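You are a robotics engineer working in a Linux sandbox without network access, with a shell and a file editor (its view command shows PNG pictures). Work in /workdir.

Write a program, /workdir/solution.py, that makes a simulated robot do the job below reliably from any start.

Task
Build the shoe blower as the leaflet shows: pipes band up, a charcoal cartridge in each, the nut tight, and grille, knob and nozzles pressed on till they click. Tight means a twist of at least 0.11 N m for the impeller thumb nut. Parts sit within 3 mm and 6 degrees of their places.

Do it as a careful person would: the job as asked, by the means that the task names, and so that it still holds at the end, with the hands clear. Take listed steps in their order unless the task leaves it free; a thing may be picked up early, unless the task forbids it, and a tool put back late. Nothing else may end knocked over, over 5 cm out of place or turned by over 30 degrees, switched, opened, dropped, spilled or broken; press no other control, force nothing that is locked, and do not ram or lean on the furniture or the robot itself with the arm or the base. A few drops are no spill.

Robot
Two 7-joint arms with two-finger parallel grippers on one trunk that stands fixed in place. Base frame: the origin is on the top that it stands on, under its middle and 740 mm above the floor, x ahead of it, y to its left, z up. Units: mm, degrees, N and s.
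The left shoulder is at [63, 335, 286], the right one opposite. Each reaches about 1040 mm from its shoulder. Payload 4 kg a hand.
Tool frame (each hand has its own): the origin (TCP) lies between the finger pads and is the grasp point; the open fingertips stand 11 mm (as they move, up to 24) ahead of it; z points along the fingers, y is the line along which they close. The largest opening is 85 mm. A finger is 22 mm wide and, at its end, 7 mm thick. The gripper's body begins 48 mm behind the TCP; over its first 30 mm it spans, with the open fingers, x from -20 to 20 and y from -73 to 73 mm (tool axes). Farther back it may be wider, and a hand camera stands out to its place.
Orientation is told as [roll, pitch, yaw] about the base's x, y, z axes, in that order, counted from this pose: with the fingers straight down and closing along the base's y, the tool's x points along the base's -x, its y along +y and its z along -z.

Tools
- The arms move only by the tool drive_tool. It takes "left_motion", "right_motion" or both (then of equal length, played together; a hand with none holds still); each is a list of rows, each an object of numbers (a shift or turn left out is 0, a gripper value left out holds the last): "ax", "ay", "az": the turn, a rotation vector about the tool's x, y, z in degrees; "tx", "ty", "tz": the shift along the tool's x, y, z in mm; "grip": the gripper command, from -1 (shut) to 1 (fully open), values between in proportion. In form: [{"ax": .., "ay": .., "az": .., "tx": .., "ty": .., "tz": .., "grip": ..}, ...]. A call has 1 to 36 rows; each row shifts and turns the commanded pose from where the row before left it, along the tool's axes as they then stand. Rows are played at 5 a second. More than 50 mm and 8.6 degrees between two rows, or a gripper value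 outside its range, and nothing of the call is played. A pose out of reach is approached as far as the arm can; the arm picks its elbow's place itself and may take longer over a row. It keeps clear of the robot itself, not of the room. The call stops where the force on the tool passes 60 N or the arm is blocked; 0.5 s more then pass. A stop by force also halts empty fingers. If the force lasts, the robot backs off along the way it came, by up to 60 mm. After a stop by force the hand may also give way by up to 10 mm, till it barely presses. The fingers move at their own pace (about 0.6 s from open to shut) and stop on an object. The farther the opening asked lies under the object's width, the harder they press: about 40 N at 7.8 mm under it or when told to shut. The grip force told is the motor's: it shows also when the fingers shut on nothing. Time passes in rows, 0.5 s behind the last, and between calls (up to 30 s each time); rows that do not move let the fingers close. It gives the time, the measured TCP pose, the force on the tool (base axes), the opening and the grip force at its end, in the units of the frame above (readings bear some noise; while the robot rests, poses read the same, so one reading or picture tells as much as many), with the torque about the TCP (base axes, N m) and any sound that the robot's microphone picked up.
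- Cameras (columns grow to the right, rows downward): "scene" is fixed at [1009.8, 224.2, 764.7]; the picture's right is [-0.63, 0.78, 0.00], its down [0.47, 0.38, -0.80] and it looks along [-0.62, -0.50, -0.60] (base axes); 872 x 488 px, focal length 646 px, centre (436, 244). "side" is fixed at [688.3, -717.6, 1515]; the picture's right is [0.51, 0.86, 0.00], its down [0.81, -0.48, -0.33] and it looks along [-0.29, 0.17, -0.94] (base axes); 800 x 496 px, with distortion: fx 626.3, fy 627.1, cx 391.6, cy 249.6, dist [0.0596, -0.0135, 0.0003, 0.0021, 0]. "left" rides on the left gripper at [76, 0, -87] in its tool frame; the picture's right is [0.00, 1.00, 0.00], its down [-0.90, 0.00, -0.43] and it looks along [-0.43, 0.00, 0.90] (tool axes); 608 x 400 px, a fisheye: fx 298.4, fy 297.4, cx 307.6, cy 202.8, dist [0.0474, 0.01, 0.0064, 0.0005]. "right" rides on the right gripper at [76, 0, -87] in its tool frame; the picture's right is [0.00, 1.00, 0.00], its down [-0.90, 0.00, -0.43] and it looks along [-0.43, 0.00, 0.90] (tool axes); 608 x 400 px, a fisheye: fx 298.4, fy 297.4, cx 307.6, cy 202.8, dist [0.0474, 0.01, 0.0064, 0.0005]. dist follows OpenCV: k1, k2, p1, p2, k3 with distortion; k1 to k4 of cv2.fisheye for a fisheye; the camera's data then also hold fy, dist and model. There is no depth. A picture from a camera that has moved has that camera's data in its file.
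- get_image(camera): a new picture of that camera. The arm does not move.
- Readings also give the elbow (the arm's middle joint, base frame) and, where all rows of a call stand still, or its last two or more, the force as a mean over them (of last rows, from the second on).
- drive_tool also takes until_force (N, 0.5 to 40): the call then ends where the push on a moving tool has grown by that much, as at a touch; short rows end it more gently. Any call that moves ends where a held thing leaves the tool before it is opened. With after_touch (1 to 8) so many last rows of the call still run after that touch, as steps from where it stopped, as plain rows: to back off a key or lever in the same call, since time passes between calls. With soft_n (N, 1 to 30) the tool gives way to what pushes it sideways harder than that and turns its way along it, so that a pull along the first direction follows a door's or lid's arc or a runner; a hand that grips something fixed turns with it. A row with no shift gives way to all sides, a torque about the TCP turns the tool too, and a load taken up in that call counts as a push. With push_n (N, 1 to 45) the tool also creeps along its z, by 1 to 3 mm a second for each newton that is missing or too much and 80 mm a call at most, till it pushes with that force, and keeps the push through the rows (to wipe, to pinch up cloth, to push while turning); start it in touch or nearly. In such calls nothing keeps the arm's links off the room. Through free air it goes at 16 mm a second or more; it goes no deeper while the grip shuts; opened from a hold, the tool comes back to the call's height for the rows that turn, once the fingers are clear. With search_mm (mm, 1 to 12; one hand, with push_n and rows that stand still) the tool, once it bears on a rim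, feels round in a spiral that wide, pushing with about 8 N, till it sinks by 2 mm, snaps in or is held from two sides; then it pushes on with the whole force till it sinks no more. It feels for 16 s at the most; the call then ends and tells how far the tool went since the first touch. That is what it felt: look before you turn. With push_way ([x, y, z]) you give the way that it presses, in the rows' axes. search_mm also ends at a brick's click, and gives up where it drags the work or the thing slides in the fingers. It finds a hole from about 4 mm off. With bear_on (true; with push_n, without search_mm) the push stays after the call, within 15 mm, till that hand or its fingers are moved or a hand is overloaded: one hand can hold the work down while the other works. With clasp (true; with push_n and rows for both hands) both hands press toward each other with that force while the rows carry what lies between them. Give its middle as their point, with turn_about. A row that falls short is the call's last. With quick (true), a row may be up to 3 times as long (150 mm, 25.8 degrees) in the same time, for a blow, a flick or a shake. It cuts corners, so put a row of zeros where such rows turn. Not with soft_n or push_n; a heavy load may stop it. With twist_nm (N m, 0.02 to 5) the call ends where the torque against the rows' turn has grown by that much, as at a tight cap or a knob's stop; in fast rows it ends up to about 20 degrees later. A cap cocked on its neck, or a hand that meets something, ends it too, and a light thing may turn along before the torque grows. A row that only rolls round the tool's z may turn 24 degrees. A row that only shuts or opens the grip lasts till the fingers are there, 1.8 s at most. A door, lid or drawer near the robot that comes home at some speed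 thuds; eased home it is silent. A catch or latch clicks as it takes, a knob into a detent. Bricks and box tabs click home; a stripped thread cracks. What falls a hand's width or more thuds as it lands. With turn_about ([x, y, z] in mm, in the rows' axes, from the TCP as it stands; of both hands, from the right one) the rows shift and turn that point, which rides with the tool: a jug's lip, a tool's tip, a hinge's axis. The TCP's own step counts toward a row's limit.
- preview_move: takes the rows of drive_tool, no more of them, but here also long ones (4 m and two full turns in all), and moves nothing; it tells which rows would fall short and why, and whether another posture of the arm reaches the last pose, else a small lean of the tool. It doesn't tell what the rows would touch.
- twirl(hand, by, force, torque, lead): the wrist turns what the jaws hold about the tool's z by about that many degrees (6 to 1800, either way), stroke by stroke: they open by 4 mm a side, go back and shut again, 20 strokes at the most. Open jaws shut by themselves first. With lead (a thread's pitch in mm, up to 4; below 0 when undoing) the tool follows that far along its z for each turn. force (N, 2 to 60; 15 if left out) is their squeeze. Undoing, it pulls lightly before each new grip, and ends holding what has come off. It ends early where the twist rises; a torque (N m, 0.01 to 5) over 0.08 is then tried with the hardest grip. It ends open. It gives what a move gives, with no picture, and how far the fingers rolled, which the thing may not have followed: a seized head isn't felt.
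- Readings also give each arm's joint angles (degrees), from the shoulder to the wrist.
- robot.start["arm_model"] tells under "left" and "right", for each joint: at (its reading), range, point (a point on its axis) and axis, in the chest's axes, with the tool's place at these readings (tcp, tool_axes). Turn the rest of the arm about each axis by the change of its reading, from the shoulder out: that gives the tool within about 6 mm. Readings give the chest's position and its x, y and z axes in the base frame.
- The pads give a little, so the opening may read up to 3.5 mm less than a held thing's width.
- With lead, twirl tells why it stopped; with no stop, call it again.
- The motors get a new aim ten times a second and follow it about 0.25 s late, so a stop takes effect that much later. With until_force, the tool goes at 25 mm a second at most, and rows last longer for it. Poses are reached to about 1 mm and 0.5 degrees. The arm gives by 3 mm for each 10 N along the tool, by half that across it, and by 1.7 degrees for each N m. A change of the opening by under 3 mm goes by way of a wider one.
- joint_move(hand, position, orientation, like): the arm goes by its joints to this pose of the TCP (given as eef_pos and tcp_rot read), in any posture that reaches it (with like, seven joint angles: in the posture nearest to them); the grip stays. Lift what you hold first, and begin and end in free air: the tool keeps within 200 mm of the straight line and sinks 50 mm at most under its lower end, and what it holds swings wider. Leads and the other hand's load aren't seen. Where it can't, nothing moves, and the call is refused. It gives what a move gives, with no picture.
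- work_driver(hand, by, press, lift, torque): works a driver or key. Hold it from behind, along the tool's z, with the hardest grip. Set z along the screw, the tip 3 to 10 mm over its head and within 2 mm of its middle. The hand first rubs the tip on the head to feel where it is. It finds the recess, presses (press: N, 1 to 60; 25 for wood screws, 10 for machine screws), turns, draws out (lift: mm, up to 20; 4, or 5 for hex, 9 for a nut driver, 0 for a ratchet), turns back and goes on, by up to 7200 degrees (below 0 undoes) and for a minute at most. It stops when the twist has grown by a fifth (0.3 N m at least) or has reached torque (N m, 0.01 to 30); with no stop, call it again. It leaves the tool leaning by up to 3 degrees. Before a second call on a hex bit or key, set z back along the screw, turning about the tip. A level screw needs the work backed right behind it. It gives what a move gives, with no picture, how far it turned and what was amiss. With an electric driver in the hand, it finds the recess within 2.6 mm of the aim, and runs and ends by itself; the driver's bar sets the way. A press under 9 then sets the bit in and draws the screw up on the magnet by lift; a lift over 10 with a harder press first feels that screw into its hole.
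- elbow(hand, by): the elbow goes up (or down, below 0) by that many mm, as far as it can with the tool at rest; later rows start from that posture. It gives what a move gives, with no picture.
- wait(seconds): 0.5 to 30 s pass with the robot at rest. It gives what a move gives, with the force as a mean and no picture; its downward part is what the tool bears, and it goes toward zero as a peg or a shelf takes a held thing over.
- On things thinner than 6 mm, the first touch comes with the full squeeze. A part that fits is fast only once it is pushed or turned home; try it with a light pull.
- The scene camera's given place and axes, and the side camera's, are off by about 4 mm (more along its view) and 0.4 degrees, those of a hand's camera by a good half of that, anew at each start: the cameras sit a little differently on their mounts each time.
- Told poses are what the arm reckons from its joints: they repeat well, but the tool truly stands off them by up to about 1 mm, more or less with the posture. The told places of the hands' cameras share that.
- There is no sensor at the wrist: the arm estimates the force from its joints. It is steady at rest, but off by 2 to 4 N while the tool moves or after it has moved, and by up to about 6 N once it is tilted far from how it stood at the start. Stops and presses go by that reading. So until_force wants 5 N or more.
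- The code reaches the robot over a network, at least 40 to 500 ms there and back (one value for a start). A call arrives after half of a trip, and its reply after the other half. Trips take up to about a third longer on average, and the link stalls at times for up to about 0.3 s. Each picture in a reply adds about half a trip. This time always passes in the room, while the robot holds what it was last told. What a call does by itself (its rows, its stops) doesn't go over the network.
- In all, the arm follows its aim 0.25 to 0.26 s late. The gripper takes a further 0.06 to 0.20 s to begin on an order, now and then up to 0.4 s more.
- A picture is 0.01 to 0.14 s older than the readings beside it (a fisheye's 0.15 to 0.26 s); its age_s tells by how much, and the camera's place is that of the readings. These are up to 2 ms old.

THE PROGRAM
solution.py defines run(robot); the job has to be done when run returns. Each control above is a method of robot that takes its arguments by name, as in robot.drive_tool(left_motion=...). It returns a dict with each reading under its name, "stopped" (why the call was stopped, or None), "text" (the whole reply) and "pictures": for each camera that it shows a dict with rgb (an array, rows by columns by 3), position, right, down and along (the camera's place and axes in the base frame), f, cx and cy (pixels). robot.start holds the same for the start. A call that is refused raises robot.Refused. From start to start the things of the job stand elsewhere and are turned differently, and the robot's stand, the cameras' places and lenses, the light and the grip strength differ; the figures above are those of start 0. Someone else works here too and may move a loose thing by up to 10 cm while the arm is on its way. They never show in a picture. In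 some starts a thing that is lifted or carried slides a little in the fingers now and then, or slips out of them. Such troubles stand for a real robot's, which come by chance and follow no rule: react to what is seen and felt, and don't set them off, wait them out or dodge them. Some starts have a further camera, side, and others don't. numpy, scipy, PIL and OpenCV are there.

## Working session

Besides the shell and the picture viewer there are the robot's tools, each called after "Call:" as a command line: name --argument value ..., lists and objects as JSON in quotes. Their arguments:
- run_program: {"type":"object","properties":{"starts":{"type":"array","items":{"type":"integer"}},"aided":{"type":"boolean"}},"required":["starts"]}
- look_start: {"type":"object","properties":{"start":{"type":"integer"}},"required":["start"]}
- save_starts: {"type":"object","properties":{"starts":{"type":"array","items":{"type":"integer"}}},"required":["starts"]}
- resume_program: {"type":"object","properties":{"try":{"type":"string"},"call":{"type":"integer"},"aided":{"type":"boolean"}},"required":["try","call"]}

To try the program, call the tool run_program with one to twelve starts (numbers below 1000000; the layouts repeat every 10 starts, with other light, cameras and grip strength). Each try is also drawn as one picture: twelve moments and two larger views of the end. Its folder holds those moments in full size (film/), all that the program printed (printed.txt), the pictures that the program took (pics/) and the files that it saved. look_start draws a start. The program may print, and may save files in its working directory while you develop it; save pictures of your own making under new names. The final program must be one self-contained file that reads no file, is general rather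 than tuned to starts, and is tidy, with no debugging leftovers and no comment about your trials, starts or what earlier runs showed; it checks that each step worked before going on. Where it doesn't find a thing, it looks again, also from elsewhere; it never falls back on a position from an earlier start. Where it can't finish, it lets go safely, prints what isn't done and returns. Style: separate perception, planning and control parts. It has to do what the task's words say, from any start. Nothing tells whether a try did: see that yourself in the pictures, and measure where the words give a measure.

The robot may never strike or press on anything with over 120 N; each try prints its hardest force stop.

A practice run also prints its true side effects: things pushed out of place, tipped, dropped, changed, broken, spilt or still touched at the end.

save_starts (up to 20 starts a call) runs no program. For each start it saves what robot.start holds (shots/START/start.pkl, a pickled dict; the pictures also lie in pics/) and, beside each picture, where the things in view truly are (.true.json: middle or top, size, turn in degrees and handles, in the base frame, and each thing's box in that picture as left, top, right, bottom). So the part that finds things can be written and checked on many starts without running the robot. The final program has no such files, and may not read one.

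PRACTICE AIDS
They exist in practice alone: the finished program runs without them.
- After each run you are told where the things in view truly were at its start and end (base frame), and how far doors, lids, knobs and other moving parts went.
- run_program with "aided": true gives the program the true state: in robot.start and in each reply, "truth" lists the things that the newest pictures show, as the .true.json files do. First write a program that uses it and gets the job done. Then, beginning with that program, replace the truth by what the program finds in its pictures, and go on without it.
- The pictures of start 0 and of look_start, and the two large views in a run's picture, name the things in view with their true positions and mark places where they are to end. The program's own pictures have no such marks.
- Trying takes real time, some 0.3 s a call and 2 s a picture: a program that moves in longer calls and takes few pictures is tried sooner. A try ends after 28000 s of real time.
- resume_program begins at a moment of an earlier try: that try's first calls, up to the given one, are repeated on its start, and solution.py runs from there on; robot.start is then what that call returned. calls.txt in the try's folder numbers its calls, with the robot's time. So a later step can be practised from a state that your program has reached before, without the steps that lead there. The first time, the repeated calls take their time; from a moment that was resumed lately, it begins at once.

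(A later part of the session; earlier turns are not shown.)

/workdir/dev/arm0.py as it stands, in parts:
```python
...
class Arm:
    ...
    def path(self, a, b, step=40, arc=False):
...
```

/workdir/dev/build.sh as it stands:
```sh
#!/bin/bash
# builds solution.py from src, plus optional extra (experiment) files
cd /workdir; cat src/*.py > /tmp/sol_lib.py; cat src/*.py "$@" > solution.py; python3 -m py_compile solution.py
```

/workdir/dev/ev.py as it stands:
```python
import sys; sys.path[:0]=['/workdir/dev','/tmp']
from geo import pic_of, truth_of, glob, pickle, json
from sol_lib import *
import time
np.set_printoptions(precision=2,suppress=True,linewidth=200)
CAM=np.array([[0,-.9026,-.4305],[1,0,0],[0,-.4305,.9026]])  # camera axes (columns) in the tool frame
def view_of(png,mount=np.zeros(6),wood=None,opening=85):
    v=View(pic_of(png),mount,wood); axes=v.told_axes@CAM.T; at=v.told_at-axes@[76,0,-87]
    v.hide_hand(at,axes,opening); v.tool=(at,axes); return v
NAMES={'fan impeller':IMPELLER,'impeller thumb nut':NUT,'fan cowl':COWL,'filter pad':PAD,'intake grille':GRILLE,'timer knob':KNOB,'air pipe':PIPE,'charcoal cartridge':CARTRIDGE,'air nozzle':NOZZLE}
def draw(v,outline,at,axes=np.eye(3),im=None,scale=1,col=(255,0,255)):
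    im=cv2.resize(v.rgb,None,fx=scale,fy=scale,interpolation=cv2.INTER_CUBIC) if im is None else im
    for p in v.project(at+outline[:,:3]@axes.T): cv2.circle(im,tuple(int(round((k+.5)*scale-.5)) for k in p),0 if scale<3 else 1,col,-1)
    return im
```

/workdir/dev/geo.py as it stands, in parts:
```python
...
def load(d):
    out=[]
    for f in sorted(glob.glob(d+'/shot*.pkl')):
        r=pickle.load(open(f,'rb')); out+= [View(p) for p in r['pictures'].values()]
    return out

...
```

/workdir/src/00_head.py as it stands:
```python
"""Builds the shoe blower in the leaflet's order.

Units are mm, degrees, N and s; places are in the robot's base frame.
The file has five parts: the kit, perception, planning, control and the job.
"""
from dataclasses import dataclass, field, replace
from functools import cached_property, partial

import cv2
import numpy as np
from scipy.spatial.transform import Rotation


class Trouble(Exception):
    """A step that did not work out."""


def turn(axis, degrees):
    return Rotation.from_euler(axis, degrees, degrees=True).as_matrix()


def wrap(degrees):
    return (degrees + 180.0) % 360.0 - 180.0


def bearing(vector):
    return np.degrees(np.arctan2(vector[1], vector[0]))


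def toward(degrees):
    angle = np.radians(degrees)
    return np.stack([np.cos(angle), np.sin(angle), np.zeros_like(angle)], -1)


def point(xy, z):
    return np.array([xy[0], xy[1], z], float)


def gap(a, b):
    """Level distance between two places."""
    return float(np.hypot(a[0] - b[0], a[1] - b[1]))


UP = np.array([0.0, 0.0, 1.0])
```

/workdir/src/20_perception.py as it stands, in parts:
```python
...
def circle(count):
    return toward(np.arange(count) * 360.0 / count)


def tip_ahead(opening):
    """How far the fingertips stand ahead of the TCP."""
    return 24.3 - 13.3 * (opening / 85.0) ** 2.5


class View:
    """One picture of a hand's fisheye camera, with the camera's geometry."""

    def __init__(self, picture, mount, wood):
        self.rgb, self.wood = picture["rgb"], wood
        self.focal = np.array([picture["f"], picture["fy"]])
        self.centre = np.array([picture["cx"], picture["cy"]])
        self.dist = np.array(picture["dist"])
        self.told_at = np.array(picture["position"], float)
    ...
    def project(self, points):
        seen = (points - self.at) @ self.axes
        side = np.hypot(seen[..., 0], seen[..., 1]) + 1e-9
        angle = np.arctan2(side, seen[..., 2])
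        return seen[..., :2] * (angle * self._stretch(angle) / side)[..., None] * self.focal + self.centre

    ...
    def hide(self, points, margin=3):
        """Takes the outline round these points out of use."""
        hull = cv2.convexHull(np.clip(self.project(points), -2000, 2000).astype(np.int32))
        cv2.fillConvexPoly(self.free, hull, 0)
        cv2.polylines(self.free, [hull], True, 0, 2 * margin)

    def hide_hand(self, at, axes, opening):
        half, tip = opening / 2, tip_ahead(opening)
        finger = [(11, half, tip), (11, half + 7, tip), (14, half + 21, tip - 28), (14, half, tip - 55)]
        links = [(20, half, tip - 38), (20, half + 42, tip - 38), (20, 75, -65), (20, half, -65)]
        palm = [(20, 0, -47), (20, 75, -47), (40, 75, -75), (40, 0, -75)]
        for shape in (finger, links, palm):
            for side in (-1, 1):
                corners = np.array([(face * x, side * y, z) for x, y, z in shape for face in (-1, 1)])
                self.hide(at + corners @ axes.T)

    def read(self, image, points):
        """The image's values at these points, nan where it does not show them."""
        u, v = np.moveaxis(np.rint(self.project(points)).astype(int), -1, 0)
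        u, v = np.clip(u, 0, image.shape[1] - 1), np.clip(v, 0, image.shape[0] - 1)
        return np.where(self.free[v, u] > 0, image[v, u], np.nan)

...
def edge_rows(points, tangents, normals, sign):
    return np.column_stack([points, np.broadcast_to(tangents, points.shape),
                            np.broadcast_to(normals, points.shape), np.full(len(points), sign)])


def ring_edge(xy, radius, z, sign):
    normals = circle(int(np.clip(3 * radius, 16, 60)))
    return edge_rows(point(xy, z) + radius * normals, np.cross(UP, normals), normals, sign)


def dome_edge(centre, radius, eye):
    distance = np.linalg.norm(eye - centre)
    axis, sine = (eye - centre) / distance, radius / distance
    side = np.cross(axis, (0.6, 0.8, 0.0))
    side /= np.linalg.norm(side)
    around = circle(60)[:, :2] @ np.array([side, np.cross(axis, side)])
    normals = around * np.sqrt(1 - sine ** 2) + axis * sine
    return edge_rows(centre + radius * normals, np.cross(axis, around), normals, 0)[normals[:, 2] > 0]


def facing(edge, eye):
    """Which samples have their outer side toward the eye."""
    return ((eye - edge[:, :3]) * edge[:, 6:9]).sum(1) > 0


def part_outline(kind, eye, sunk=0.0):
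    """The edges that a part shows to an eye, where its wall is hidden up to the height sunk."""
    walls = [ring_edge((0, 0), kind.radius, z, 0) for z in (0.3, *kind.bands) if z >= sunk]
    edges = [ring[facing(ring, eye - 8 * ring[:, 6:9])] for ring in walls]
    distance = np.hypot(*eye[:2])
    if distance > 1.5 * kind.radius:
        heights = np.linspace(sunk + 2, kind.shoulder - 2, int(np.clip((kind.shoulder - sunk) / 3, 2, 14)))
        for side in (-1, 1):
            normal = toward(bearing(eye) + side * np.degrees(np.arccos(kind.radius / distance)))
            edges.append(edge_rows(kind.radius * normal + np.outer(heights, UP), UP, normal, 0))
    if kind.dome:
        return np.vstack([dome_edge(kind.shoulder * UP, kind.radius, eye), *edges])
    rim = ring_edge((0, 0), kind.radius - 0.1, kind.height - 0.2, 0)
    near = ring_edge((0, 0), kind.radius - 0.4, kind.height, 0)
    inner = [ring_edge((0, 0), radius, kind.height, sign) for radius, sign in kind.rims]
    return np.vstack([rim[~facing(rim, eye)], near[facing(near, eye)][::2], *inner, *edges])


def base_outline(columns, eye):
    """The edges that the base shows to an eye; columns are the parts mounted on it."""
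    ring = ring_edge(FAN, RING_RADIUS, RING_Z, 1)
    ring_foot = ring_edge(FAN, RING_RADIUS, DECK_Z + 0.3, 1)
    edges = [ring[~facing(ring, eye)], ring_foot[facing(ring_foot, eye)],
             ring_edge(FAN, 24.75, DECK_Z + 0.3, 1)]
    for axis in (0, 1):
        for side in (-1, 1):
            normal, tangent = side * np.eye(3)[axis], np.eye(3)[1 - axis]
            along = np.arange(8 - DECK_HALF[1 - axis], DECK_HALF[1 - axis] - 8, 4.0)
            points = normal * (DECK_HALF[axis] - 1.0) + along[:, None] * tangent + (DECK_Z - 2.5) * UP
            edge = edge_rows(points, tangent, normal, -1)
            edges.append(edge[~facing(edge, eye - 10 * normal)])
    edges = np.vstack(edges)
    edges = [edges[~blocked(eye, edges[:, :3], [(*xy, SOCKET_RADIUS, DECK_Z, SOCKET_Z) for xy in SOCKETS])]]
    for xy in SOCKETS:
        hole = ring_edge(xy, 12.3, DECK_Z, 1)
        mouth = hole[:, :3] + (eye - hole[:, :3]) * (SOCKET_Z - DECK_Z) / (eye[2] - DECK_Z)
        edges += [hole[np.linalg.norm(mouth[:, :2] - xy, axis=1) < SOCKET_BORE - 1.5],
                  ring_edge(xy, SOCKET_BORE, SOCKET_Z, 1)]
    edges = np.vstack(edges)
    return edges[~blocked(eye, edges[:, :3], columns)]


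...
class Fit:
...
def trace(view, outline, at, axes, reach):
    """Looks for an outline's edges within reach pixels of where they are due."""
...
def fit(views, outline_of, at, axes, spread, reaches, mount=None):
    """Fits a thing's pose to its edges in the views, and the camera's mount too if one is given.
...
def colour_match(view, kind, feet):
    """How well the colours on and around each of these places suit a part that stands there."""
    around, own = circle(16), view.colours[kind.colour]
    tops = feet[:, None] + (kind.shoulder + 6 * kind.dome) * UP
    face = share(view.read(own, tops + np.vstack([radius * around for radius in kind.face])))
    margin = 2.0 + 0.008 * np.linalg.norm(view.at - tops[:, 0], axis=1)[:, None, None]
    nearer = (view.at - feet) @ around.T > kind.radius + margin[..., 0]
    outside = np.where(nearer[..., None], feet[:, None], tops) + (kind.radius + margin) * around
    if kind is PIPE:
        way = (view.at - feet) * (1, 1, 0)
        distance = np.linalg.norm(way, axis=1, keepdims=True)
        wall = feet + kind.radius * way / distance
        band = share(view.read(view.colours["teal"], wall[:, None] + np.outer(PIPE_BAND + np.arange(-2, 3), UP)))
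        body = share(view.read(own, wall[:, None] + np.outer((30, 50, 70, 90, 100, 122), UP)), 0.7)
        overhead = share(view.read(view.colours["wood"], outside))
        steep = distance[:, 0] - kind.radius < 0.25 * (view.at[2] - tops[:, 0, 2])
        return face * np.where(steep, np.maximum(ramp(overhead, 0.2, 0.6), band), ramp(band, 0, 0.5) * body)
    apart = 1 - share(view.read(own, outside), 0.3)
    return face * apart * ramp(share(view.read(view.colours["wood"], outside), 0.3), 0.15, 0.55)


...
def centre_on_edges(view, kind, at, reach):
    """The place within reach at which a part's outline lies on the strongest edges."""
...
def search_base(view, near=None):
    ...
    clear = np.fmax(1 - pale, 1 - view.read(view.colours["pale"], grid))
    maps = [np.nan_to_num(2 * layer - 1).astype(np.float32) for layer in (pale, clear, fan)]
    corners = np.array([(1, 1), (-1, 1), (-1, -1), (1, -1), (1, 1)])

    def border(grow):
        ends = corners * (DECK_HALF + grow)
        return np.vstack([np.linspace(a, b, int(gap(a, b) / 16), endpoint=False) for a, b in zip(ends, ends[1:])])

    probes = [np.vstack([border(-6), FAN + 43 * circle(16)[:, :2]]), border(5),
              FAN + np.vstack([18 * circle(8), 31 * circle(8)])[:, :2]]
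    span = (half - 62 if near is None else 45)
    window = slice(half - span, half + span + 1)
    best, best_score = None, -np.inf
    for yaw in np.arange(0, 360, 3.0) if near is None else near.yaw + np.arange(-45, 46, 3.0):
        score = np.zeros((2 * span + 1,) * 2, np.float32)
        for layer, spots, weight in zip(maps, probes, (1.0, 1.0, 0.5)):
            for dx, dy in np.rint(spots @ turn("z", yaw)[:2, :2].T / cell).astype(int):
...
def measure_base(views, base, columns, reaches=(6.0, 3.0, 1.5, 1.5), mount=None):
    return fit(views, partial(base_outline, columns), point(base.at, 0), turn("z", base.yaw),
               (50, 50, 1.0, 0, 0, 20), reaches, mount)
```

View /tmp/m.png

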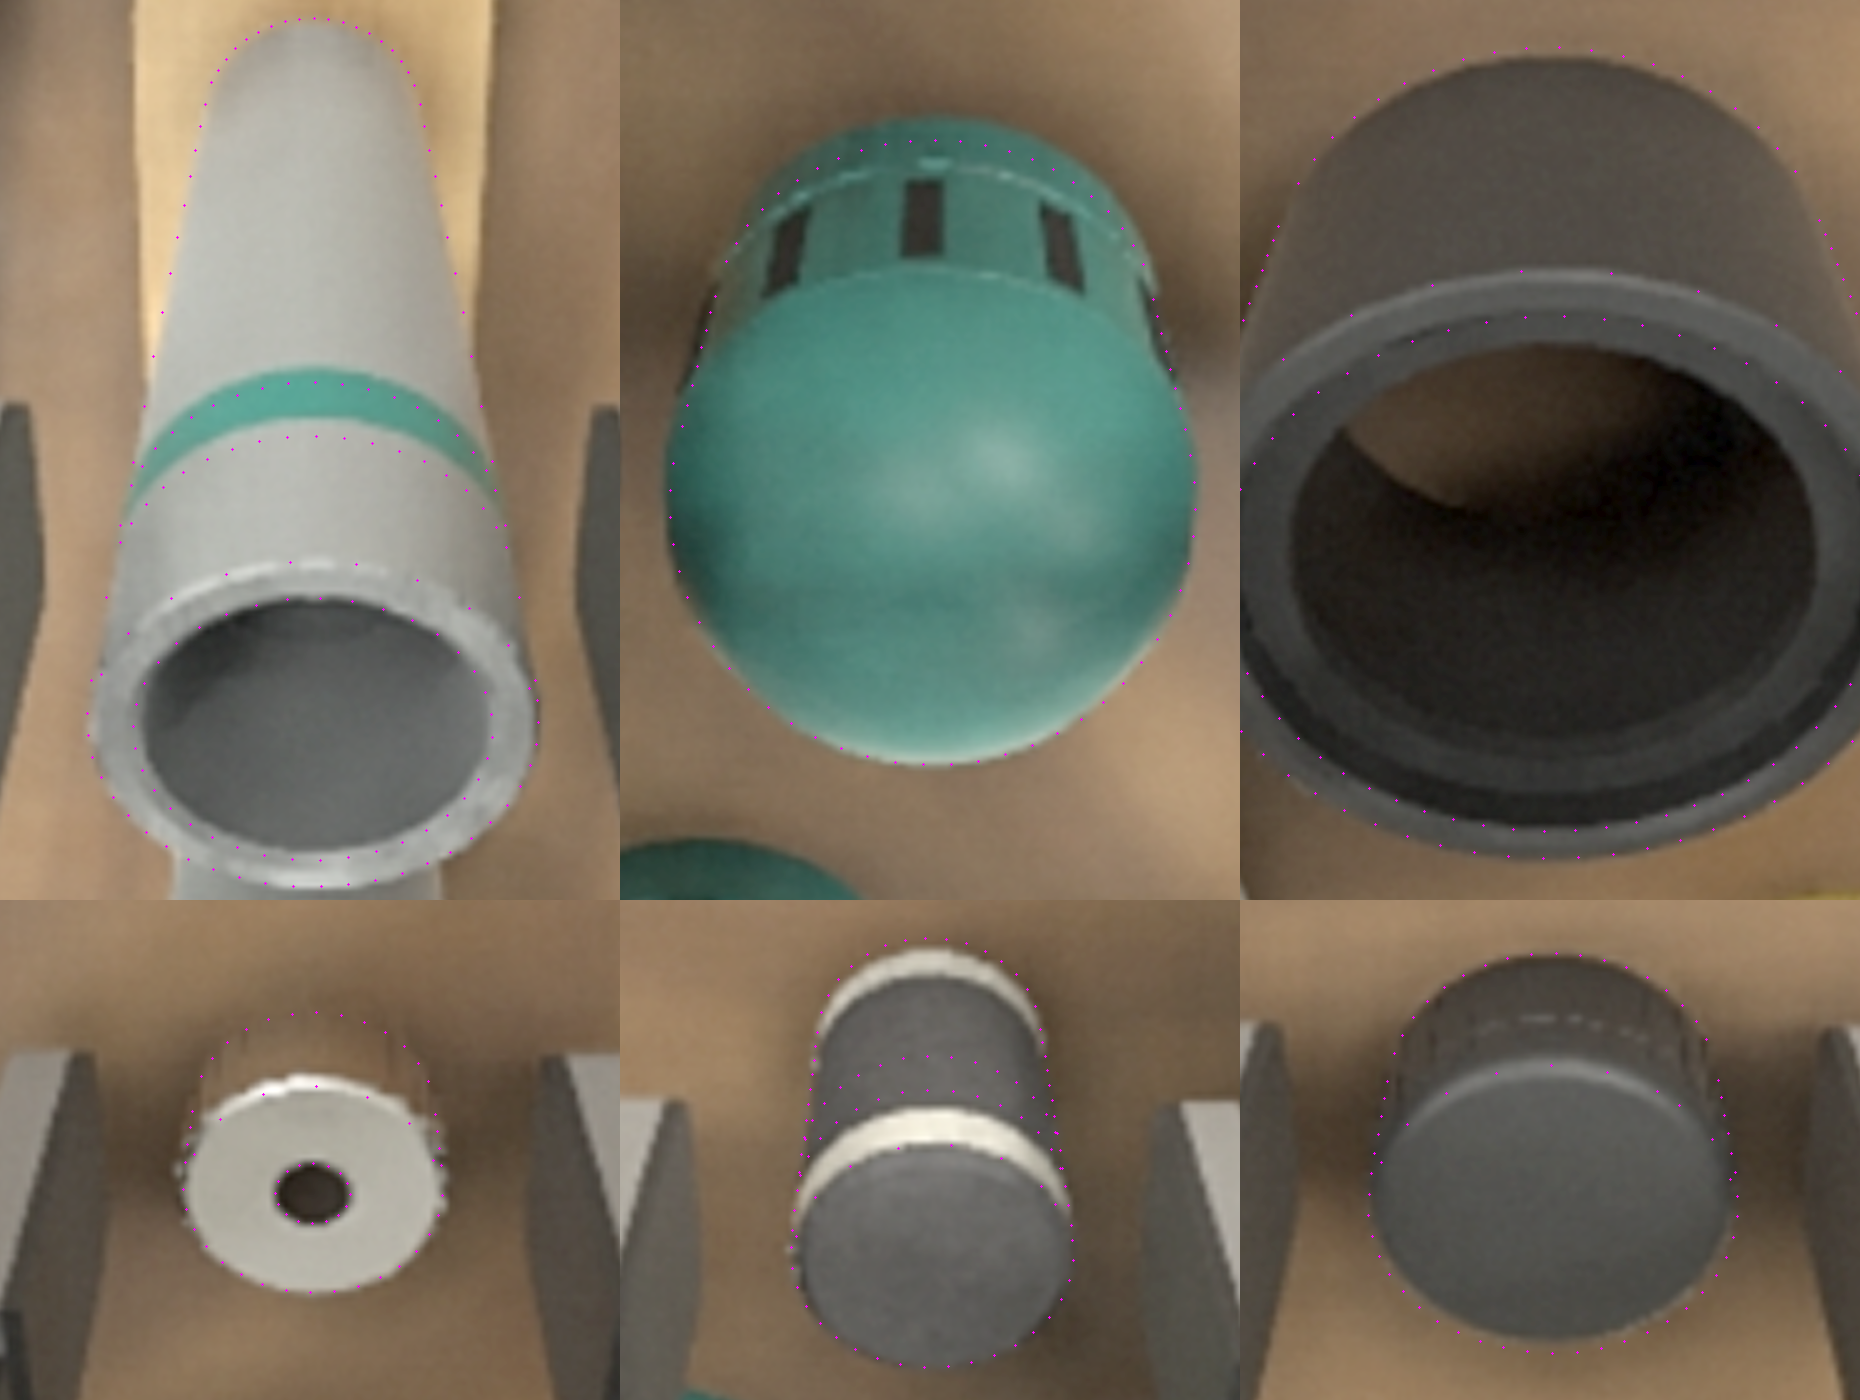

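```bash
cd /workdir
cat > src/10_kit.py <<'EOF'


# ------------------------------------------------------------------ The kit

@dataclass(frozen=True)
class Kind:
    """A kind of part. All of them are round and stand on their foot."""
    name: str
    colour: str
    profile: tuple       # its outer shape from the foot up, as radius and height
    face: tuple          # radii at which its top shows its colour
    tips: float          # height of the fingertips over its foot when it is gripped
    mouth: float         # height of its foot where it first meets its mate
    seat: float          # height of its foot when it is home
    rims: tuple = ()     # edges on its top: radius, and brighter outside (1), inside (-1) or either (0)
    bands: tuple = ()    # edges on its wall: radius and height
    foot: float = 0.0    # height of its foot where it is laid out
    squash: float = 0.0  # how much narrower the fingers may make it
    clicks: bool = False

    @cached_property
    def radius(self):
        return max(radius for radius, _ in self.profile)

    @cached_property
    def height(self):
        return self.profile[-1][1]

    @cached_property
    def shoulder(self):
        """Height at which its upright wall ends."""
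        return max(z for radius, z in self.profile if radius > self.radius - 1.5)


def drum(radius, height, bevel):
    return ((radius - bevel, 0), (radius, bevel), (radius, height - bevel), (radius - bevel, height))


def dome(radius, bottom, top):
    return tuple((radius * np.cos(angle), bottom + (top - bottom) * np.sin(angle))
                 for angle in np.linspace(0, np.pi / 2, 16))


IMPELLER = Kind("impeller", "red", drum(23, 18, 0.3), face=(5, 14, 21), tips=3.5, mouth=90, seat=61,
                rims=((19.3, 0), (7.1, 0), (3.35, 1)))
NUT = Kind("nut", "pale", drum(11, 12, 0.5), face=(6, 8), tips=2.3, mouth=90, seat=85, rims=((3.1, 1),))
COWL = Kind("cowl", "dark", drum(29, 46, 0.7), face=(22, 26.5), tips=25, mouth=91, seat=58, rims=((25, 1),))
PAD = Kind("filter pad", "yellow", drum(24.5, 14, 0.5), face=(6, 14, 21), tips=5.8, mouth=104, seat=100, squash=13)
GRILLE = Kind("grille", "teal", drum(29, 14, 0.5), face=(5, 13, 20, 26.5), tips=3, mouth=114, seat=104,
              rims=((25.3, 1), (21.5, -1), (18.2, 1), (14.6, -1), (11.2, 1)), clicks=True)
KNOB = Kind("knob", "dark", drum(14.7, 18, 1.0), face=(4, 9, 12.5), tips=2.5, mouth=74, seat=60, clicks=True)
PIPE = Kind("pipe", "grey", drum(15.9, 130, 0.4), face=(14.2,), tips=96, mouth=78, seat=58,
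            rims=((12.3, 1),), bands=((16, 104), (16, 112)), foot=10)
CARTRIDGE = Kind("cartridge", "dark", drum(11.8, 40, 0.5), face=(4, 9), tips=28, mouth=188, seat=162,
                 bands=((11.8, 7), (11.8, 34)))
NOZZLE = Kind("nozzle", "teal", ((20.5, 0), *dome(20.3, 28, 44.5)), face=(6, 12, 17), tips=6, mouth=202, seat=176,
              clicks=True)
KINDS = (IMPELLER, NUT, COWL, PAD, GRILLE, KNOB, PIPE, CARTRIDGE, NOZZLE)

# The base in its own frame: x along the row of sockets, y toward them.
DECK_Z, DECK_HALF = 58.0, np.array([155.0, 83.0])
FAN, TIMER = (-45.0, -38.0), (85.0, -38.0)
SOCKETS = [(x, 47.8) for x in (-117.0, -39.0, 39.0, 117.0)]
RING_RADIUS, RING_Z, SHAFT_Z = 33.3, 64.3, 90.0
SOCKET_BORE, SOCKET_RADIUS, SOCKET_Z = 16.2, 21.0, 78.1


@dataclass(eq=False)
class Part:
    kind: Kind
    at: np.ndarray       # middle of its foot
    score: float = 1.0

    @property
    def column(self):
        """The upright cylinder that it fills: x, y, radius, bottom, top."""
        return (*self.at[:2], self.kind.radius, self.at[2], self.at[2] + self.kind.height)


@dataclass(frozen=True)
class Base:
    at: np.ndarray
    yaw: float

    def place(self, xy, z=0.0):
        return self.at + turn("z", self.yaw) @ point(xy, z)

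    def distance(self, points):
        """How far these points are from its body, which is taken as wide as its skirt."""
        own = (points - self.at) @ turn("z", self.yaw)
        return np.linalg.norm(np.maximum(np.abs(own) - (*DECK_HALF, DECK_Z), 0), axis=-1)


def tip_ahead(opening):
    """How far the fingertips stand ahead of the TCP."""
    return 24.3 - 13.3 * (opening / 85.0) ** 2.5


def gripper_shapes(opening):
    """Convex shapes that enclose the gripper, by their corners in the tool frame."""
    half, tip = opening / 2, tip_ahead(opening)
    finger = [(11, half, tip), (11, half + 7, tip), (14, half + 21, tip - 28), (14, half, tip - 55)]
    links = [(20, half, tip - 38), (20, half + 42, tip - 38), (20, 75, -65), (20, half, -65)]
    palm = [(20, 0, -47), (20, 75, -47), (40, 75, -75), (40, 0, -75)]
    return [np.array([(face * x, side * y, z) for x, y, z in shape for face in (-1, 1)])
            for shape in (finger, links, palm) for side in (-1, 1)]
EOF
python3 - <<'EOF'
s=open('/workdir/src/20_perception.py').read()
a=s.index('def tip_ahead'); b=s.index('class View')
s=s[:a]+s[b:]
a=s.index('        half, tip = opening / 2'); b=s.index('    def read(self')
s=s[:a]+'''        for corners in gripper_shapes(opening):
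            self.hide(at + corners @ axes.T)

'''+s[b:]
a=s.index('def dome_edge'); b=s.index('def facing')
s=s[:a]+s[b:]
a=s.index('def part_outline'); b=s.index('def base_outline')
s=s[:a]+'''def part_outline(kind, eye):
    """The edges that a part shows to an eye: its contour, the near rim of its top, its rims and its bands."""
    normals, profile = circle(int(np.clip(4 * kind.radius, 48, 80))), np.array(kind.profile)
    slants = np.arctan2(profile[:, 0] - (normals @ eye)[:, None], eye[2] - profile[:, 1])
    radii, heights = profile[slants.argmax(1)].T
    edges = [edge_rows(radii[:, None] * normals + heights[:, None] * UP, np.cross(UP, normals), normals, 0)]
    edges += [ring_edge((0, 0), radius, kind.height, sign) for radius, sign in kind.rims]
    for radius, z in kind.bands:
        band = ring_edge((0, 0), radius, z, 0)
        edges.append(band[facing(band, eye - 15 * band[:, 6:9])])
    return np.vstack(edges)


'''+s[b:]
s=s.replace("its contour, the near rim of its top, its rims","its contour, its rims")
s=s.replace("(kind.shoulder + 6 * kind.dome) * UP","(0.6 * kind.shoulder + 0.4 * kind.height) * UP")
s=s.replace("PIPE_BAND + np.arange(-2, 3)","np.linspace(kind.bands[0][1] + 2, kind.bands[1][1] - 2, 5)")
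s=s.replace("FAN + 43 * circle","np.add(FAN, 43 * circle").replace("circle(16)[:, :2]]), border(5),","circle(16)[:, :2])]), border(5),")
open('/workdir/src/20_perception.py','w').write(s)
EOF
cat > src/30_planning.py <<'EOF'


# ----------------------------------------------------------------- Planning

WRIST_BEHIND = 309.5             # from the TCP back to the wrist
WRIST_SPAN = (252.0, 722.0)      # how near to the shoulder and how far from it the wrist gets
POLE = [(0, 0, 75, 0, 120), (0, 0, 35, 0, 1000)]


@dataclass(frozen=True)
class Pose:
    """A pose of the TCP in which the fingers close along a level line."""
    at: np.ndarray
    heading: float       # bearing of the camera's side, counted on through full turns
    lean: float = 0.0    # of the wrist toward the camera's side

    @property
    def axes(self):
        return turn("z", self.heading) @ np.diag([1.0, -1.0, -1.0]) @ turn("y", -self.lean)

    def shifted(self, by):
        return replace(self, at=self.at + by)

    def raised(self, z):
        return replace(self, at=point(self.at, max(z, self.at[2])))


@dataclass(frozen=True)
class Reach:
    """Where an arm gets to from its shoulder."""
    shoulder: np.ndarray

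    def outward(self, at):
        return bearing(at - self.shoulder)

    def pose(self, distance, outward, z, roll=0.0):
        return Pose(point(self.shoulder + distance * toward(outward), z), outward + roll)

    def allows(self, pose):
        span = np.linalg.norm(pose.at - WRIST_BEHIND * pose.axes[:, 2] - self.shoulder)
        return WRIST_SPAN[0] < span < WRIST_SPAN[1]

    def way(self, start, goal, swing=False):
        """Poses from start to goal, a row apart: straight, or in a swing round the shoulder."""
        def spread(pose):
            xy = (gap(pose.at, self.shoulder), self.outward(pose.at)) if swing else pose.at[:2]
            return np.array([*xy, pose.at[2], pose.heading, pose.lean])

        def gather(a, b, z, heading, lean):
            return Pose(self.pose(a, b, z).at if swing else np.array([a, b, z]), heading, lean)

        first, last = spread(start), spread(goal)
        moved = (last - first)[:3] * (1, np.radians(max(first[0], last[0])) if swing else 1, 1)
        count = max(np.linalg.norm(moved) / 35, np.linalg.norm((last - first)[3:]) / 7.5, 1)
        return [gather(*values) for values in np.linspace(first, last, int(np.ceil(count)) + 1)[1:]]


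def hand_points(opening):
    """Points all over the gripper, its camera and the wrist, in the tool frame."""
    boxes = [((40, 100), (-25, 25), (-120, -70)), ((0, 82), (-48, 48), (-200, -140)),
             ((-42, 42), (-42, 42), (-260, -78))]
    shapes = gripper_shapes(opening) + [np.array(list(product(*box))) for box in boxes]
    return np.vstack([np.linspace(a, b, 5) for corners in shapes for a, b in combinations(corners, 2)])


def clearance(points, columns, base):
    """The least distance from the points to the columns and to the base."""
    x, y, radius, _, top = np.array(columns, float).T
    beside = np.hypot(points[:, :1] - x, points[:, 1:2] - y) - radius
    over = points[:, 2:] - top
    return min(np.hypot(np.maximum(beside, 0), np.maximum(over, 0)).min(), base.distance(points).min())


def grasp_pose(kind, foot, heading, lean):
    """The pose in which the fingers hold an upright part that has its foot here."""
    angle = np.radians(lean)
    drop = tip_ahead(2 * kind.radius - kind.squash) * np.cos(angle) + 11 * abs(np.sin(angle))
    waist = (kind.tips + min(kind.shoulder, kind.tips + 36)) / 2
    z = kind.tips + drop
    return Pose(foot + z * UP + (z - waist) * np.tan(angle) * toward(heading), heading, lean)


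def loose_opening(kind):
    """The opening with which the fingers pass a part on both sides."""
    return 2 * kind.radius + 14
EOF
sed -i 's/^from functools import cached_property, partial/from functools import cached_property, partial\nfrom itertools import combinations, product/' src/00_head.py
cat > src/40_control.py <<'EOF'


# ------------------------------------------------------------------ Control

class Dropped(Trouble):
    """The part has left the fingers."""


class Arm:
    """One arm with its gripper. Every move starts from the measured pose."""

    def __init__(self, robot, side):
        self.robot, self.side, self.reading = robot, side, robot.start
        first, second = robot.start["arm_model"][side]["point"][:2]
        shoulder = point(first, second[2]) @ np.array(robot.start["chest axes"])
        self.reach = Reach(robot.start["chest position"] + shoulder)
        self.sounds = []

    def read(self, name):
        return self.reading[f"{self.side}_{name}"]

    @property
    def at(self):
        return np.array(self.read("eef_pos"), float)

    @property
    def axes(self):
        return turn("xyz", self.read("tcp_rot")) @ np.diag([-1.0, 1.0, -1.0])

    @property
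    def pose(self):
        wound = self.reach.outward(self.at) + self.read("joint angles")[6]
        heading = wound + wrap(bearing(self.axes[:, 0]) - wound)
        return Pose(self.at, heading, -np.degrees(np.arcsin(self.axes[2, 0])))

    def call(self, control, **arguments):
        """Runs one of the robot's controls and tells why it was stopped, if it was."""
        self.reading = control(**arguments)
        self.sounds.append(str(self.reading.get("heard") or ""))
        stopped = self.reading["stopped"]
        if stopped and "left the tool" in stopped:
            raise Dropped("it slipped out of the fingers")
        return stopped

    def play(self, rows, **options):
        return self.call(self.robot.drive_tool, **{f"{self.side}_motion": rows}, **options)

    def follow(self, poses, opening=None):
        """Goes through these poses in free air and comes to rest."""
        at, axes, rows = self.at, self.axes, []
        for pose in poses + poses[-1:]:
            turned = Rotation.from_matrix(axes.T @ pose.axes).as_rotvec(degrees=True)
            rows.append(dict(zip(("tx", "ty", "tz", "ax", "ay", "az"),
                                 map(float, [*(pose.at - at) @ axes, *turned]))))
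            at, axes = pose.at, pose.axes
        if opening is not None:
            rows[0]["grip"] = opening / 42.5 - 1
        for first in range(0, len(rows), 36):
            if stopped := self.play(rows[first:first + 36]):
                raise Trouble(f"the arm was {stopped}")

    def move(self, goal, opening=None):
        self.follow(self.reach.way(self.pose, goal), opening)

    def travel(self, goal, height, opening=None):
        """Goes to the goal by way of this height."""
        start, way = self.pose, self.reach.way
        up, over = start.raised(height), goal.raised(height)
        self.follow(way(start, up) + way(up, over, swing=True) + way(over, goal), opening)

    def shift(self, by, step=10.0, force=None):
        """Shifts the tool without turning it. With a force, tells whether a touch ended the move."""
        count = int(np.clip(np.ceil(np.linalg.norm(by) / step), 1, 35))
        rows = [dict(zip(("tx", "ty", "tz"), map(float, by @ self.axes / count)))] * count
        stopped = self.play(rows + [{}], **({"until_force": force} if force else {}))
        if stopped and not (force and "as much as was asked" in stopped):
            raise Trouble(f"the arm was {stopped}")
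        return bool(stopped)

    def grip(self, opening):
        self.play([{"grip": opening / 42.5 - 1}])
EOF
cat > /tmp/e6.py <<'EOF'
import pickle
NAMES={'fan impeller':IMPELLER,'impeller thumb nut':NUT,'fan cowl':COWL,'filter pad':PAD,'intake grille':GRILLE,'timer knob':KNOB,'air pipe':PIPE,'charcoal cartridge':CARTRIDGE,'air nozzle':NOZZLE}
def run(robot):
    R,L=Arm(robot,'right'),Arm(robot,'left'); T=robot.start['truth']; out=[]
    L.travel(L.reach.pose(330,25,400,-90),400)
    def look(tag,at):
        r=robot.get_image(camera='right'); out.append(dict(pic=r['pictures']['right'],at=R.at,axes=R.axes,op=R.read('opening'),tag=tag,where=at))
    t=[t for t in T if t['name']=='blower base'][0]; base=Base(point(t['centre'],0),t['yaw'])
    parts=[Part(NAMES[t['name']],point(t['centre'],NAMES[t['name']].foot)) for t in T if t['name'] in NAMES]
    parts+=[Part(NOZZLE,point(xy,0)) for xy in ((255,40),(196,2),(190,75))]
    cols=[p.column for p in parts]+POLE+[(*base.place(s)[:2],21,0,78) for s in SOCKETS]+[(*base.place(FAN)[:2],33,0,90)]
    for rel in (-135,-45,45,135):
        R.travel(Pose(point(base.at,190),R.reach.outward(base.at)+rel),190); look('cal',base)
    H=hand_points(85)
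    for kind in KINDS:
        p=[p for p in parts if p.kind is kind]; p=p[1] if kind in (CARTRIDGE,NOZZLE) else p[0]
        az=R.reach.outward(p.at)
        for rel,back,lean in ((-140,0,0),(-80,0,20),(-30,70,0),(20,0,0),(60,0,25),(100,30,0),(150,0,0)):
            for dz in range(0,200,8):
                g=grasp_pose(kind,p.at,az+rel,lean); g=g.shifted(UP*dz-back*toward(az+rel))
                if R.reach.allows(g) and clearance(g.at+H@g.axes.T,cols,base)>7 and (g.at+H@g.axes.T)[:,2].min()>6 and (dz>8 or back==0): break
            else: continue
            R.travel(g.shifted(UP*20),175); R.move(g); look(kind.name,p.at)
    R.travel(R.pose.raised(200),200)
    pickle.dump([{**d,'where':(d['where'].at,d['where'].yaw) if d['tag']=='cal' else d['where']} for d in out],open('data.pkl','wb'))
EOF
dev/build.sh /tmp/e6.py
```

```text
(no output)
```

Call:
run_program --starts '[17]' --aided true

```text
start 17: the program ran to its end; ended at 409 s after 209 calls; force stops 0; side effects: none; picture: runs/011_start17/film.png
truly, at the start (base frame, mm): blower base middle [443.0, -175.0, 45.0], turned 132.0 degrees; fan impeller middle [680.0, -240.0, 9.0], turned 120.0 degrees; fan cowl middle [599.0, -315.0, 23.0], turned 126.0 degrees; filter pad middle [523.0, -409.0, 7.0], turned 128.0 degrees; air pipe middle [242.0, -166.0, 75.0], turned 143.0 degrees; charcoal cartridge middle [318.0, -28.0, 20.0], turned 150.0 degrees; air pipe middle [190.0, -127.0, 75.0], turned 143.0 degrees; charcoal cartridge middle [326.0, 49.0, 20.0], turned 110.0 degrees; air pipe middle [139.0, -88.0, 75.0], turned 143.0 degrees; charcoal cartridge middle [276.0, 140.0, 20.0], turned 114.0 degrees; air pipe middle [87.0, -49.0, 75.0], turned 143.0 degrees; charcoal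 cartridge middle [131.0, 107.0, 20.0], turned 111.0 degrees; impeller thumb nut middle [697.0, -314.0, 6.0], turned 112.0 degrees; intake grille middle [413.0, -368.0, 7.0], turned 119.0 degrees; timer knob middle [447.0, -447.0, 9.0], turned 150.0 degrees; air nozzle middle [249.0, -59.0, 22.0], turned 122.0 degrees
truly, at the end (base frame, mm): blower base middle [443.0, -175.0, 45.0], turned 132.0 degrees; fan impeller middle [680.0, -240.0, 9.0], turned 120.0 degrees; fan cowl middle [599.0, -315.0, 23.0], turned 126.0 degrees; filter pad middle [523.0, -409.0, 7.0], turned 128.0 degrees; air pipe middle [242.0, -166.0, 75.0], turned 143.0 degrees; charcoal cartridge middle [318.0, -28.0, 20.0], turned 150.0 degrees; air pipe middle [190.0, -127.0, 75.0], turned 143.0 degrees; charcoal cartridge middle [326.0, 49.0, 20.0], turned 110.0 degrees; air pipe middle [139.0, -88.0, 75.0], turned 143.0 degrees; charcoal cartridge middle [276.0, 140.0, 20.0], turned 114.0 degrees; air pipe middle [87.0, -49.0, 75.0], turned 143.0 degrees; charcoal cartridge middle [131.0, 107.0, 20.0], turned 111.0 degrees; impeller thumb nut middle [697.0, -314.0, 6.0], turned 112.0 degrees; intake grille middle [413.0, -368.0, 7.0], turned 119.0 degrees; timer knob middle [447.0, -447.0, 9.0], turned 150.0 degrees; air nozzle middle [249.0, -59.0, 22.0], turned 122.0 degrees
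```

```bash
cd /workdir && cat > dev/prof.py <<'EOF'
import sys; sys.path.insert(0,'/workdir/dev')
from ev import *
D=pickle.load(open('/workdir/runs/011_start17/data.pkl','rb'))
def mk(d,m):
    v=View(d['pic'],m,None); v.hide_hand(d['at'],d['axes'],d['op']); return v
C=[d for d in D if d['tag']=='cal']; V=[mk(d,np.zeros(6)) for d in C]
f=measure_base(V,Base(*C[0]['where']),[],mount=np.zeros(6)); mount=f.mount
VIEWS={k.name:[mk(d,mount) for d in D if d['tag']==k.name] for k in KINDS}
WHERE={d['tag']:d['where'] for d in D}
if __name__=='__main__':
    print(f)
    rows=[]
    for k in KINDS:
        V=VIEWS[k.name]; at=centre_on_edges(V[2],k,WHERE[k.name],8)
        r=fit(V,partial(part_outline,k),at,np.eye(3),(5,5,.1,0,0,0),(6,3,2)); print(k.name,len(V),r.at,round(r.support,2))
        if k.name not in sys.argv[1:]: continue
        ims=[]
        for v in (V[1],V[2],V[4]):
            S=5 if k.radius<21 else 3; im=draw(v,part_outline(k,v.at-r.at),r.at,scale=S); P=v.project(r.at+part_outline(k,v.at-r.at)[:,:3])*S; c=((P.min(0)+P.max(0))/2)
            ims.append((255*(cv2.getRectSubPix(im,(620,620 if k is NOZZLE else 480),tuple(c))/255.)**.7).astype(np.uint8))
        rows.append(np.hstack(ims))
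    cv2.imwrite('/tmp/m.png',np.vstack(rows)[...,::-1])
EOF
python3 dev/prof.py nozzle knob cartridge
```

```text
Fit(at=array([ 441.94, -174.35,   -0.09]), axes=array([[-0.67, -0.74,  0.  ],
       [ 0.74, -0.67,  0.  ],
       [ 0.  ,  0.  ,  1.  ]]), mount=array([ 1.56,  0.44, -1.02, -0.37,  0.03,  0.04]), support=np.float64(0.9448633364750235), seen=0.8874947720618988)
impeller 7 [ 678.95 -240.25   -0.79] 0.66
nut 7 [ 695.39 -314.44   -0.09] 0.32
cowl 7 [ 597.33 -314.4    -0.22] 0.38
filter pad 7 [ 522.36 -407.71   -0.16] 0.62
grille 7 [ 411.85 -366.63    0.19] 0.52
knob 7 [ 446.42 -445.52   -0.03] 0.53
pipe 7 [ 241.64 -166.75    9.96] 0.53
cartridge 7 [326.31  48.8   -0.09] 0.5
nozzle 7 [254.5   39.19   0.03] 0.48
```

View /tmp/m.png

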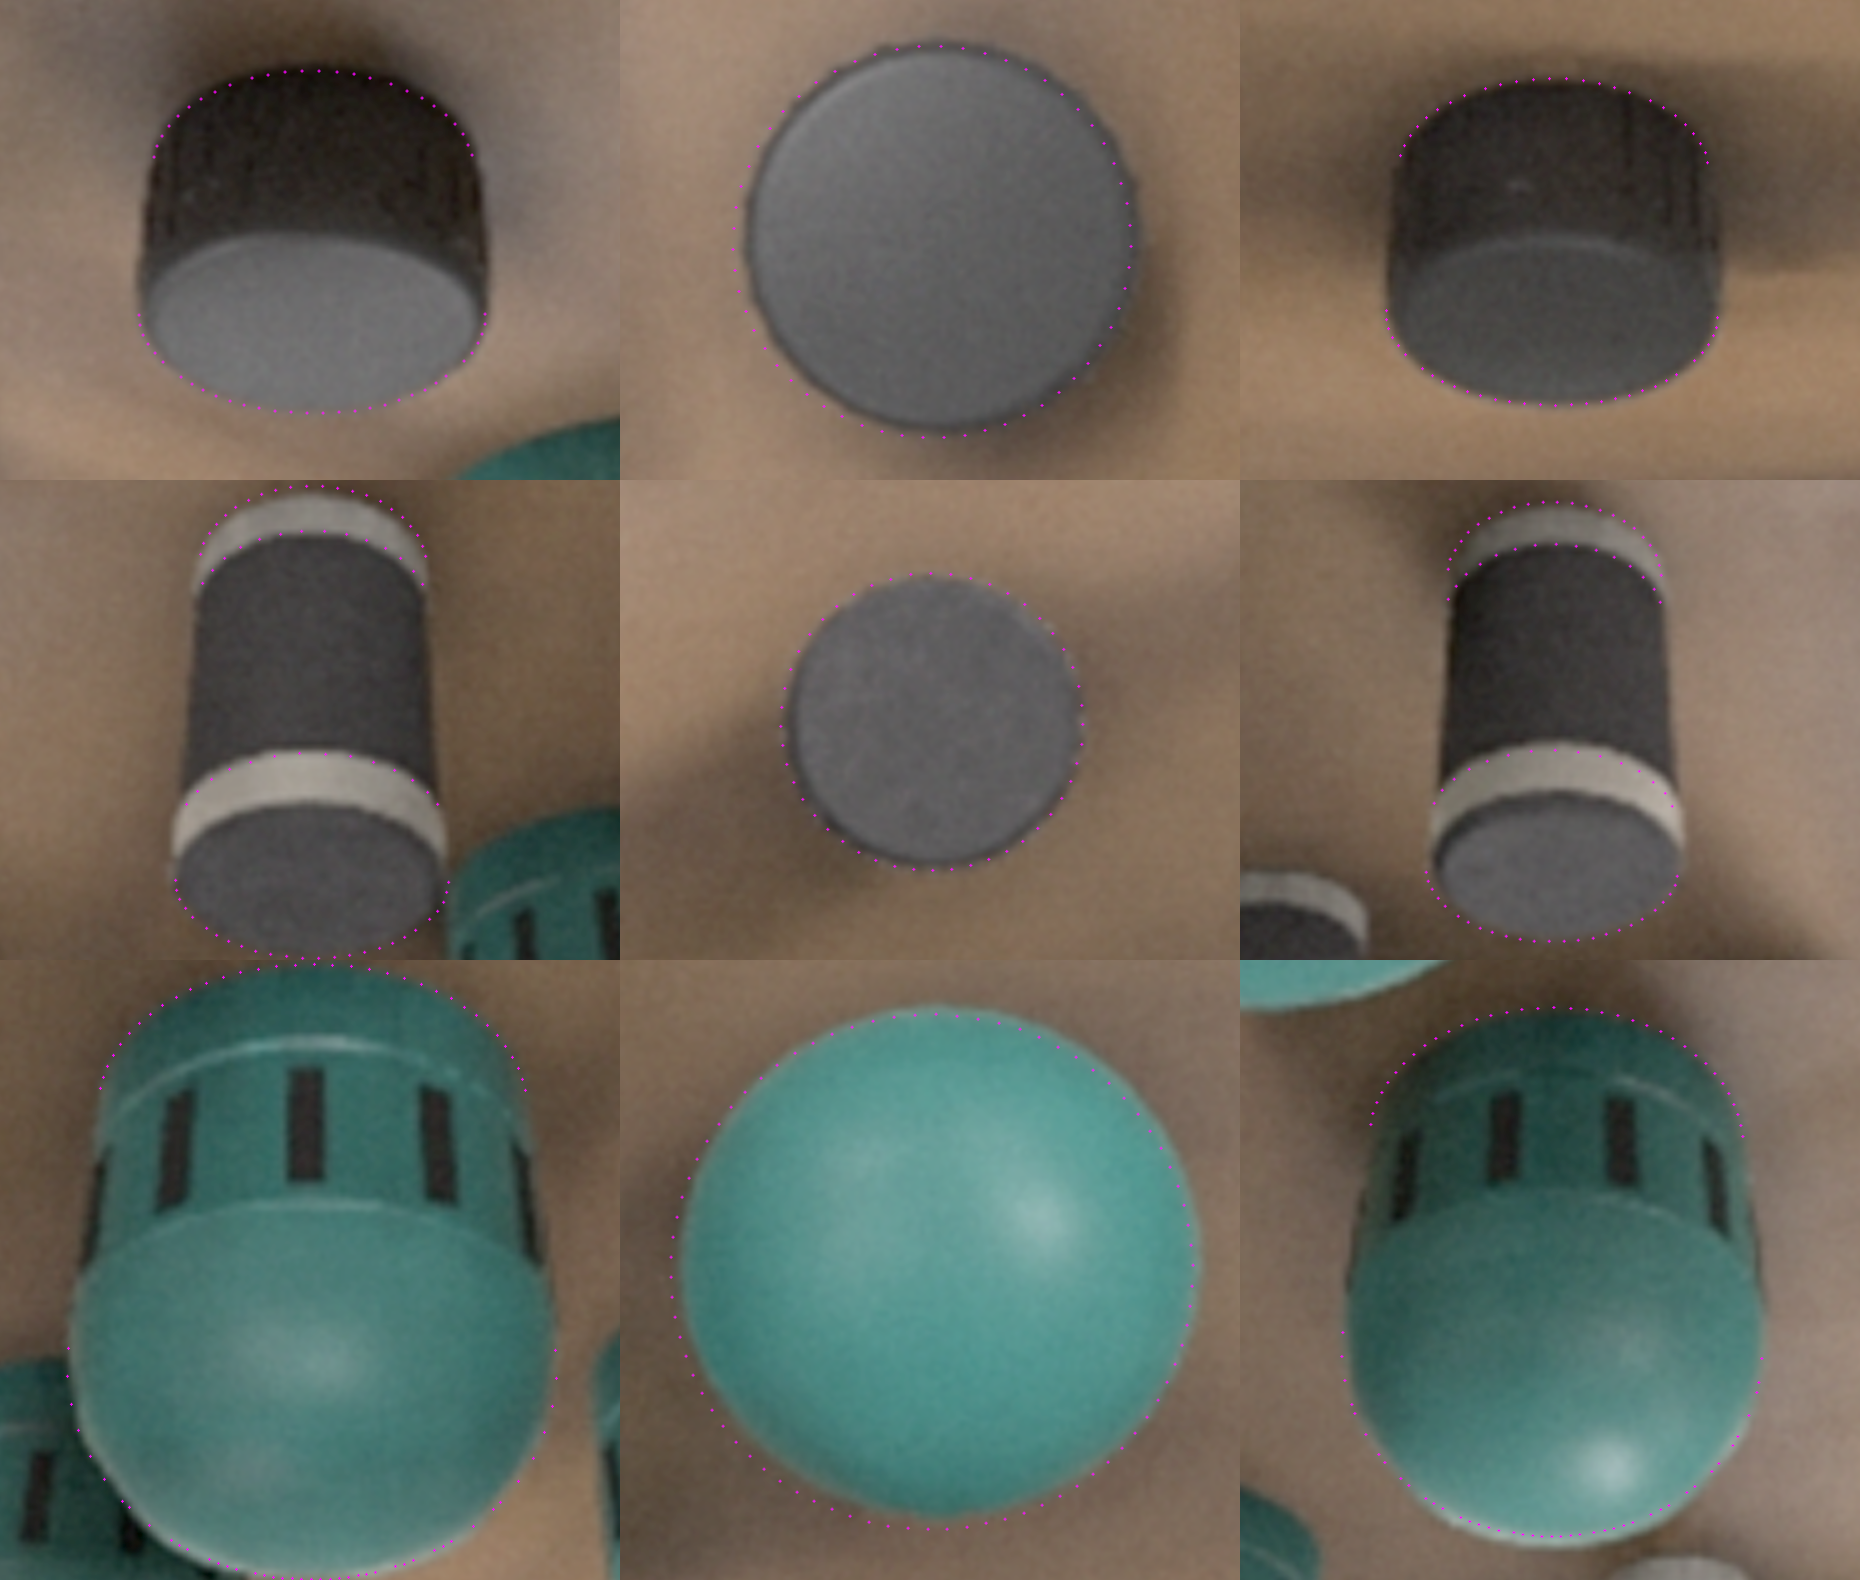

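```bash
cd /workdir && cat > dev/prof2.py <<'EOF'
import sys; sys.path.insert(0,'/workdir/dev')
from prof import *
from scipy.spatial import cKDTree
def prof(r,h,b0,b1): return ((r-b0,0),(r,b0),(r,h-b1),(r-b1,h))
def rims(k,p): return tuple((a,s) for a,(_,s) in zip(p,k.rims))
M={
 IMPELLER:([23,18,.3,.3,19.3,7.1,3.35],lambda k,p:replace(k,profile=prof(*p[:4]),rims=rims(k,p[4:]))),
 NUT:([11,12,.5,.5,3.1],lambda k,p:replace(k,profile=prof(*p[:4]),rims=rims(k,p[4:]))),
 COWL:([29,46,.7,.7,25],lambda k,p:replace(k,profile=prof(*p[:4]),rims=rims(k,p[4:]))),
 PAD:([24.5,14,.5,.5],lambda k,p:replace(k,profile=prof(*p[:4]))),
 GRILLE:([29,14,.5,.5,25.3,21.5,18.2,14.6,11.2],lambda k,p:replace(k,profile=prof(*p[:4]),rims=rims(k,p[4:]))),
 KNOB:([14.7,18,1,1],lambda k,p:replace(k,profile=prof(*p[:4]))),
 PIPE:([15.9,130,.4,.4,12.3,104,112],lambda k,p:replace(k,profile=prof(*p[:4]),rims=rims(k,p[4:]),bands=((p[0]+.1,p[5]),(p[0]+.1,p[6])))),
 CARTRIDGE:([11.8,40,.8,.8,7,34,39],lambda k,p:replace(k,profile=prof(*p[:4]),bands=tuple((p[0],z) for z in p[4:]))),
 NOZZLE:([20.3,44.5,20.3,28],lambda k,p:replace(k,profile=((p[2],0),*dome(p[0],p[3],p[1])))),
}
for k0,(p0,mk_) in M.items():
    V=VIEWS[k0.name]; at=centre_on_edges(V[2],k0,WHERE[k0.name],8); at=fit(V,partial(part_outline,k0),at,np.eye(3),(5,5,.1,0,0,0),(6,3,2)).at
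    n=len(p0); x=np.r_[p0,at,np.zeros(3*len(V))]; x0=x.copy(); sig=np.r_[np.ones(n),5,5,.5,np.full(3*len(V),.3)]; sig[1]=.15
    for reach in (4,3,2,2,1.5,1.5):
        k=mk_(k0,x[:n]); O=[x[n:n+3]+x[n+3+3*i:n+6+3*i] for i in range(len(V))]
        TR=[trace(v,part_outline(k,v.at-o),o,np.eye(3),reach) for v,o in zip(V,O)]
        def res(y):
            kk=mk_(k0,y[:n]); E=[]
            for i,(v,(pts,px,ac,_)) in enumerate(zip(V,TR)):
                o=y[n:n+3]+y[n+3+3*i:n+6+3*i]; P=part_outline(kk,v.at-O[i])[:,:3]; P=P[cKDTree(P).query(pts)[1]]
                E.append(((v.project(o+P)-px)*ac).sum(1))
            return np.concatenate(E)
        e=res(x); J=np.column_stack([(res(x+1e-4*d)-e)/1e-4 for d in np.eye(len(x))]); J=np.clip(J,-30,30)
        w=1/(1+(e/(.3*reach))**2)**2/2
        x=x-np.linalg.solve(J.T@(J*w[:,None])+np.diag(1/sig**2),J.T@(w*e)+(x-x0)/sig**2)
    print(k0.name,x[:n],'z',x[n+2].round(2),'inl',(np.abs(e)<.7).sum()/sum(t[3] for t in TR),'off',x[n+3:].reshape(-1,3).std(0))
EOF
python3 dev/prof2.py
```

```text
impeller [22.72 17.98 -0.1   0.1  19.31  6.78  3.21] z -1.03 inl 0.9009083402146986 off [0.12 0.12 0.07]
nut [10.87 11.94  0.3   0.57  3.02] z -0.85 inl 0.6138392857142857 off [0.12 0.12 0.11]
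cowl [28.91 45.95  0.74  0.22 25.01] z -0.73 inl 0.6214285714285714 off [0.13 0.23 0.06]
filter pad [24.46 14.    0.44  0.94] z -0.2 inl 0.9178571428571428 off [0.17 0.15 0.11]
grille [28.71 13.99  0.1   0.17 25.35 21.36 18.15 14.39 11.17] z 0.01 inl 0.8696969696969697 off [0.29 0.29 0.32]
knob [14.9  18.    0.56  1.41] z -0.11 inl 0.8789346246973365 off [0.13 0.21 0.13]
pipe [ 15.92 129.92   1.45  -0.24  12.36 104.37 112.24] z 9.54 inl 0.7590361445783133 off [0.13 0.15 0.09]
cartridge [11.69 40.01  1.56  0.81  6.84 33.35 38.63] z -0.13 inl 0.853195164075993 off [0.17 0.19 0.09]
nozzle [20.14 44.5  20.64 27.42] z 0.17 inl 0.7732142857142857 off [0.26 0.14 0.09]
```

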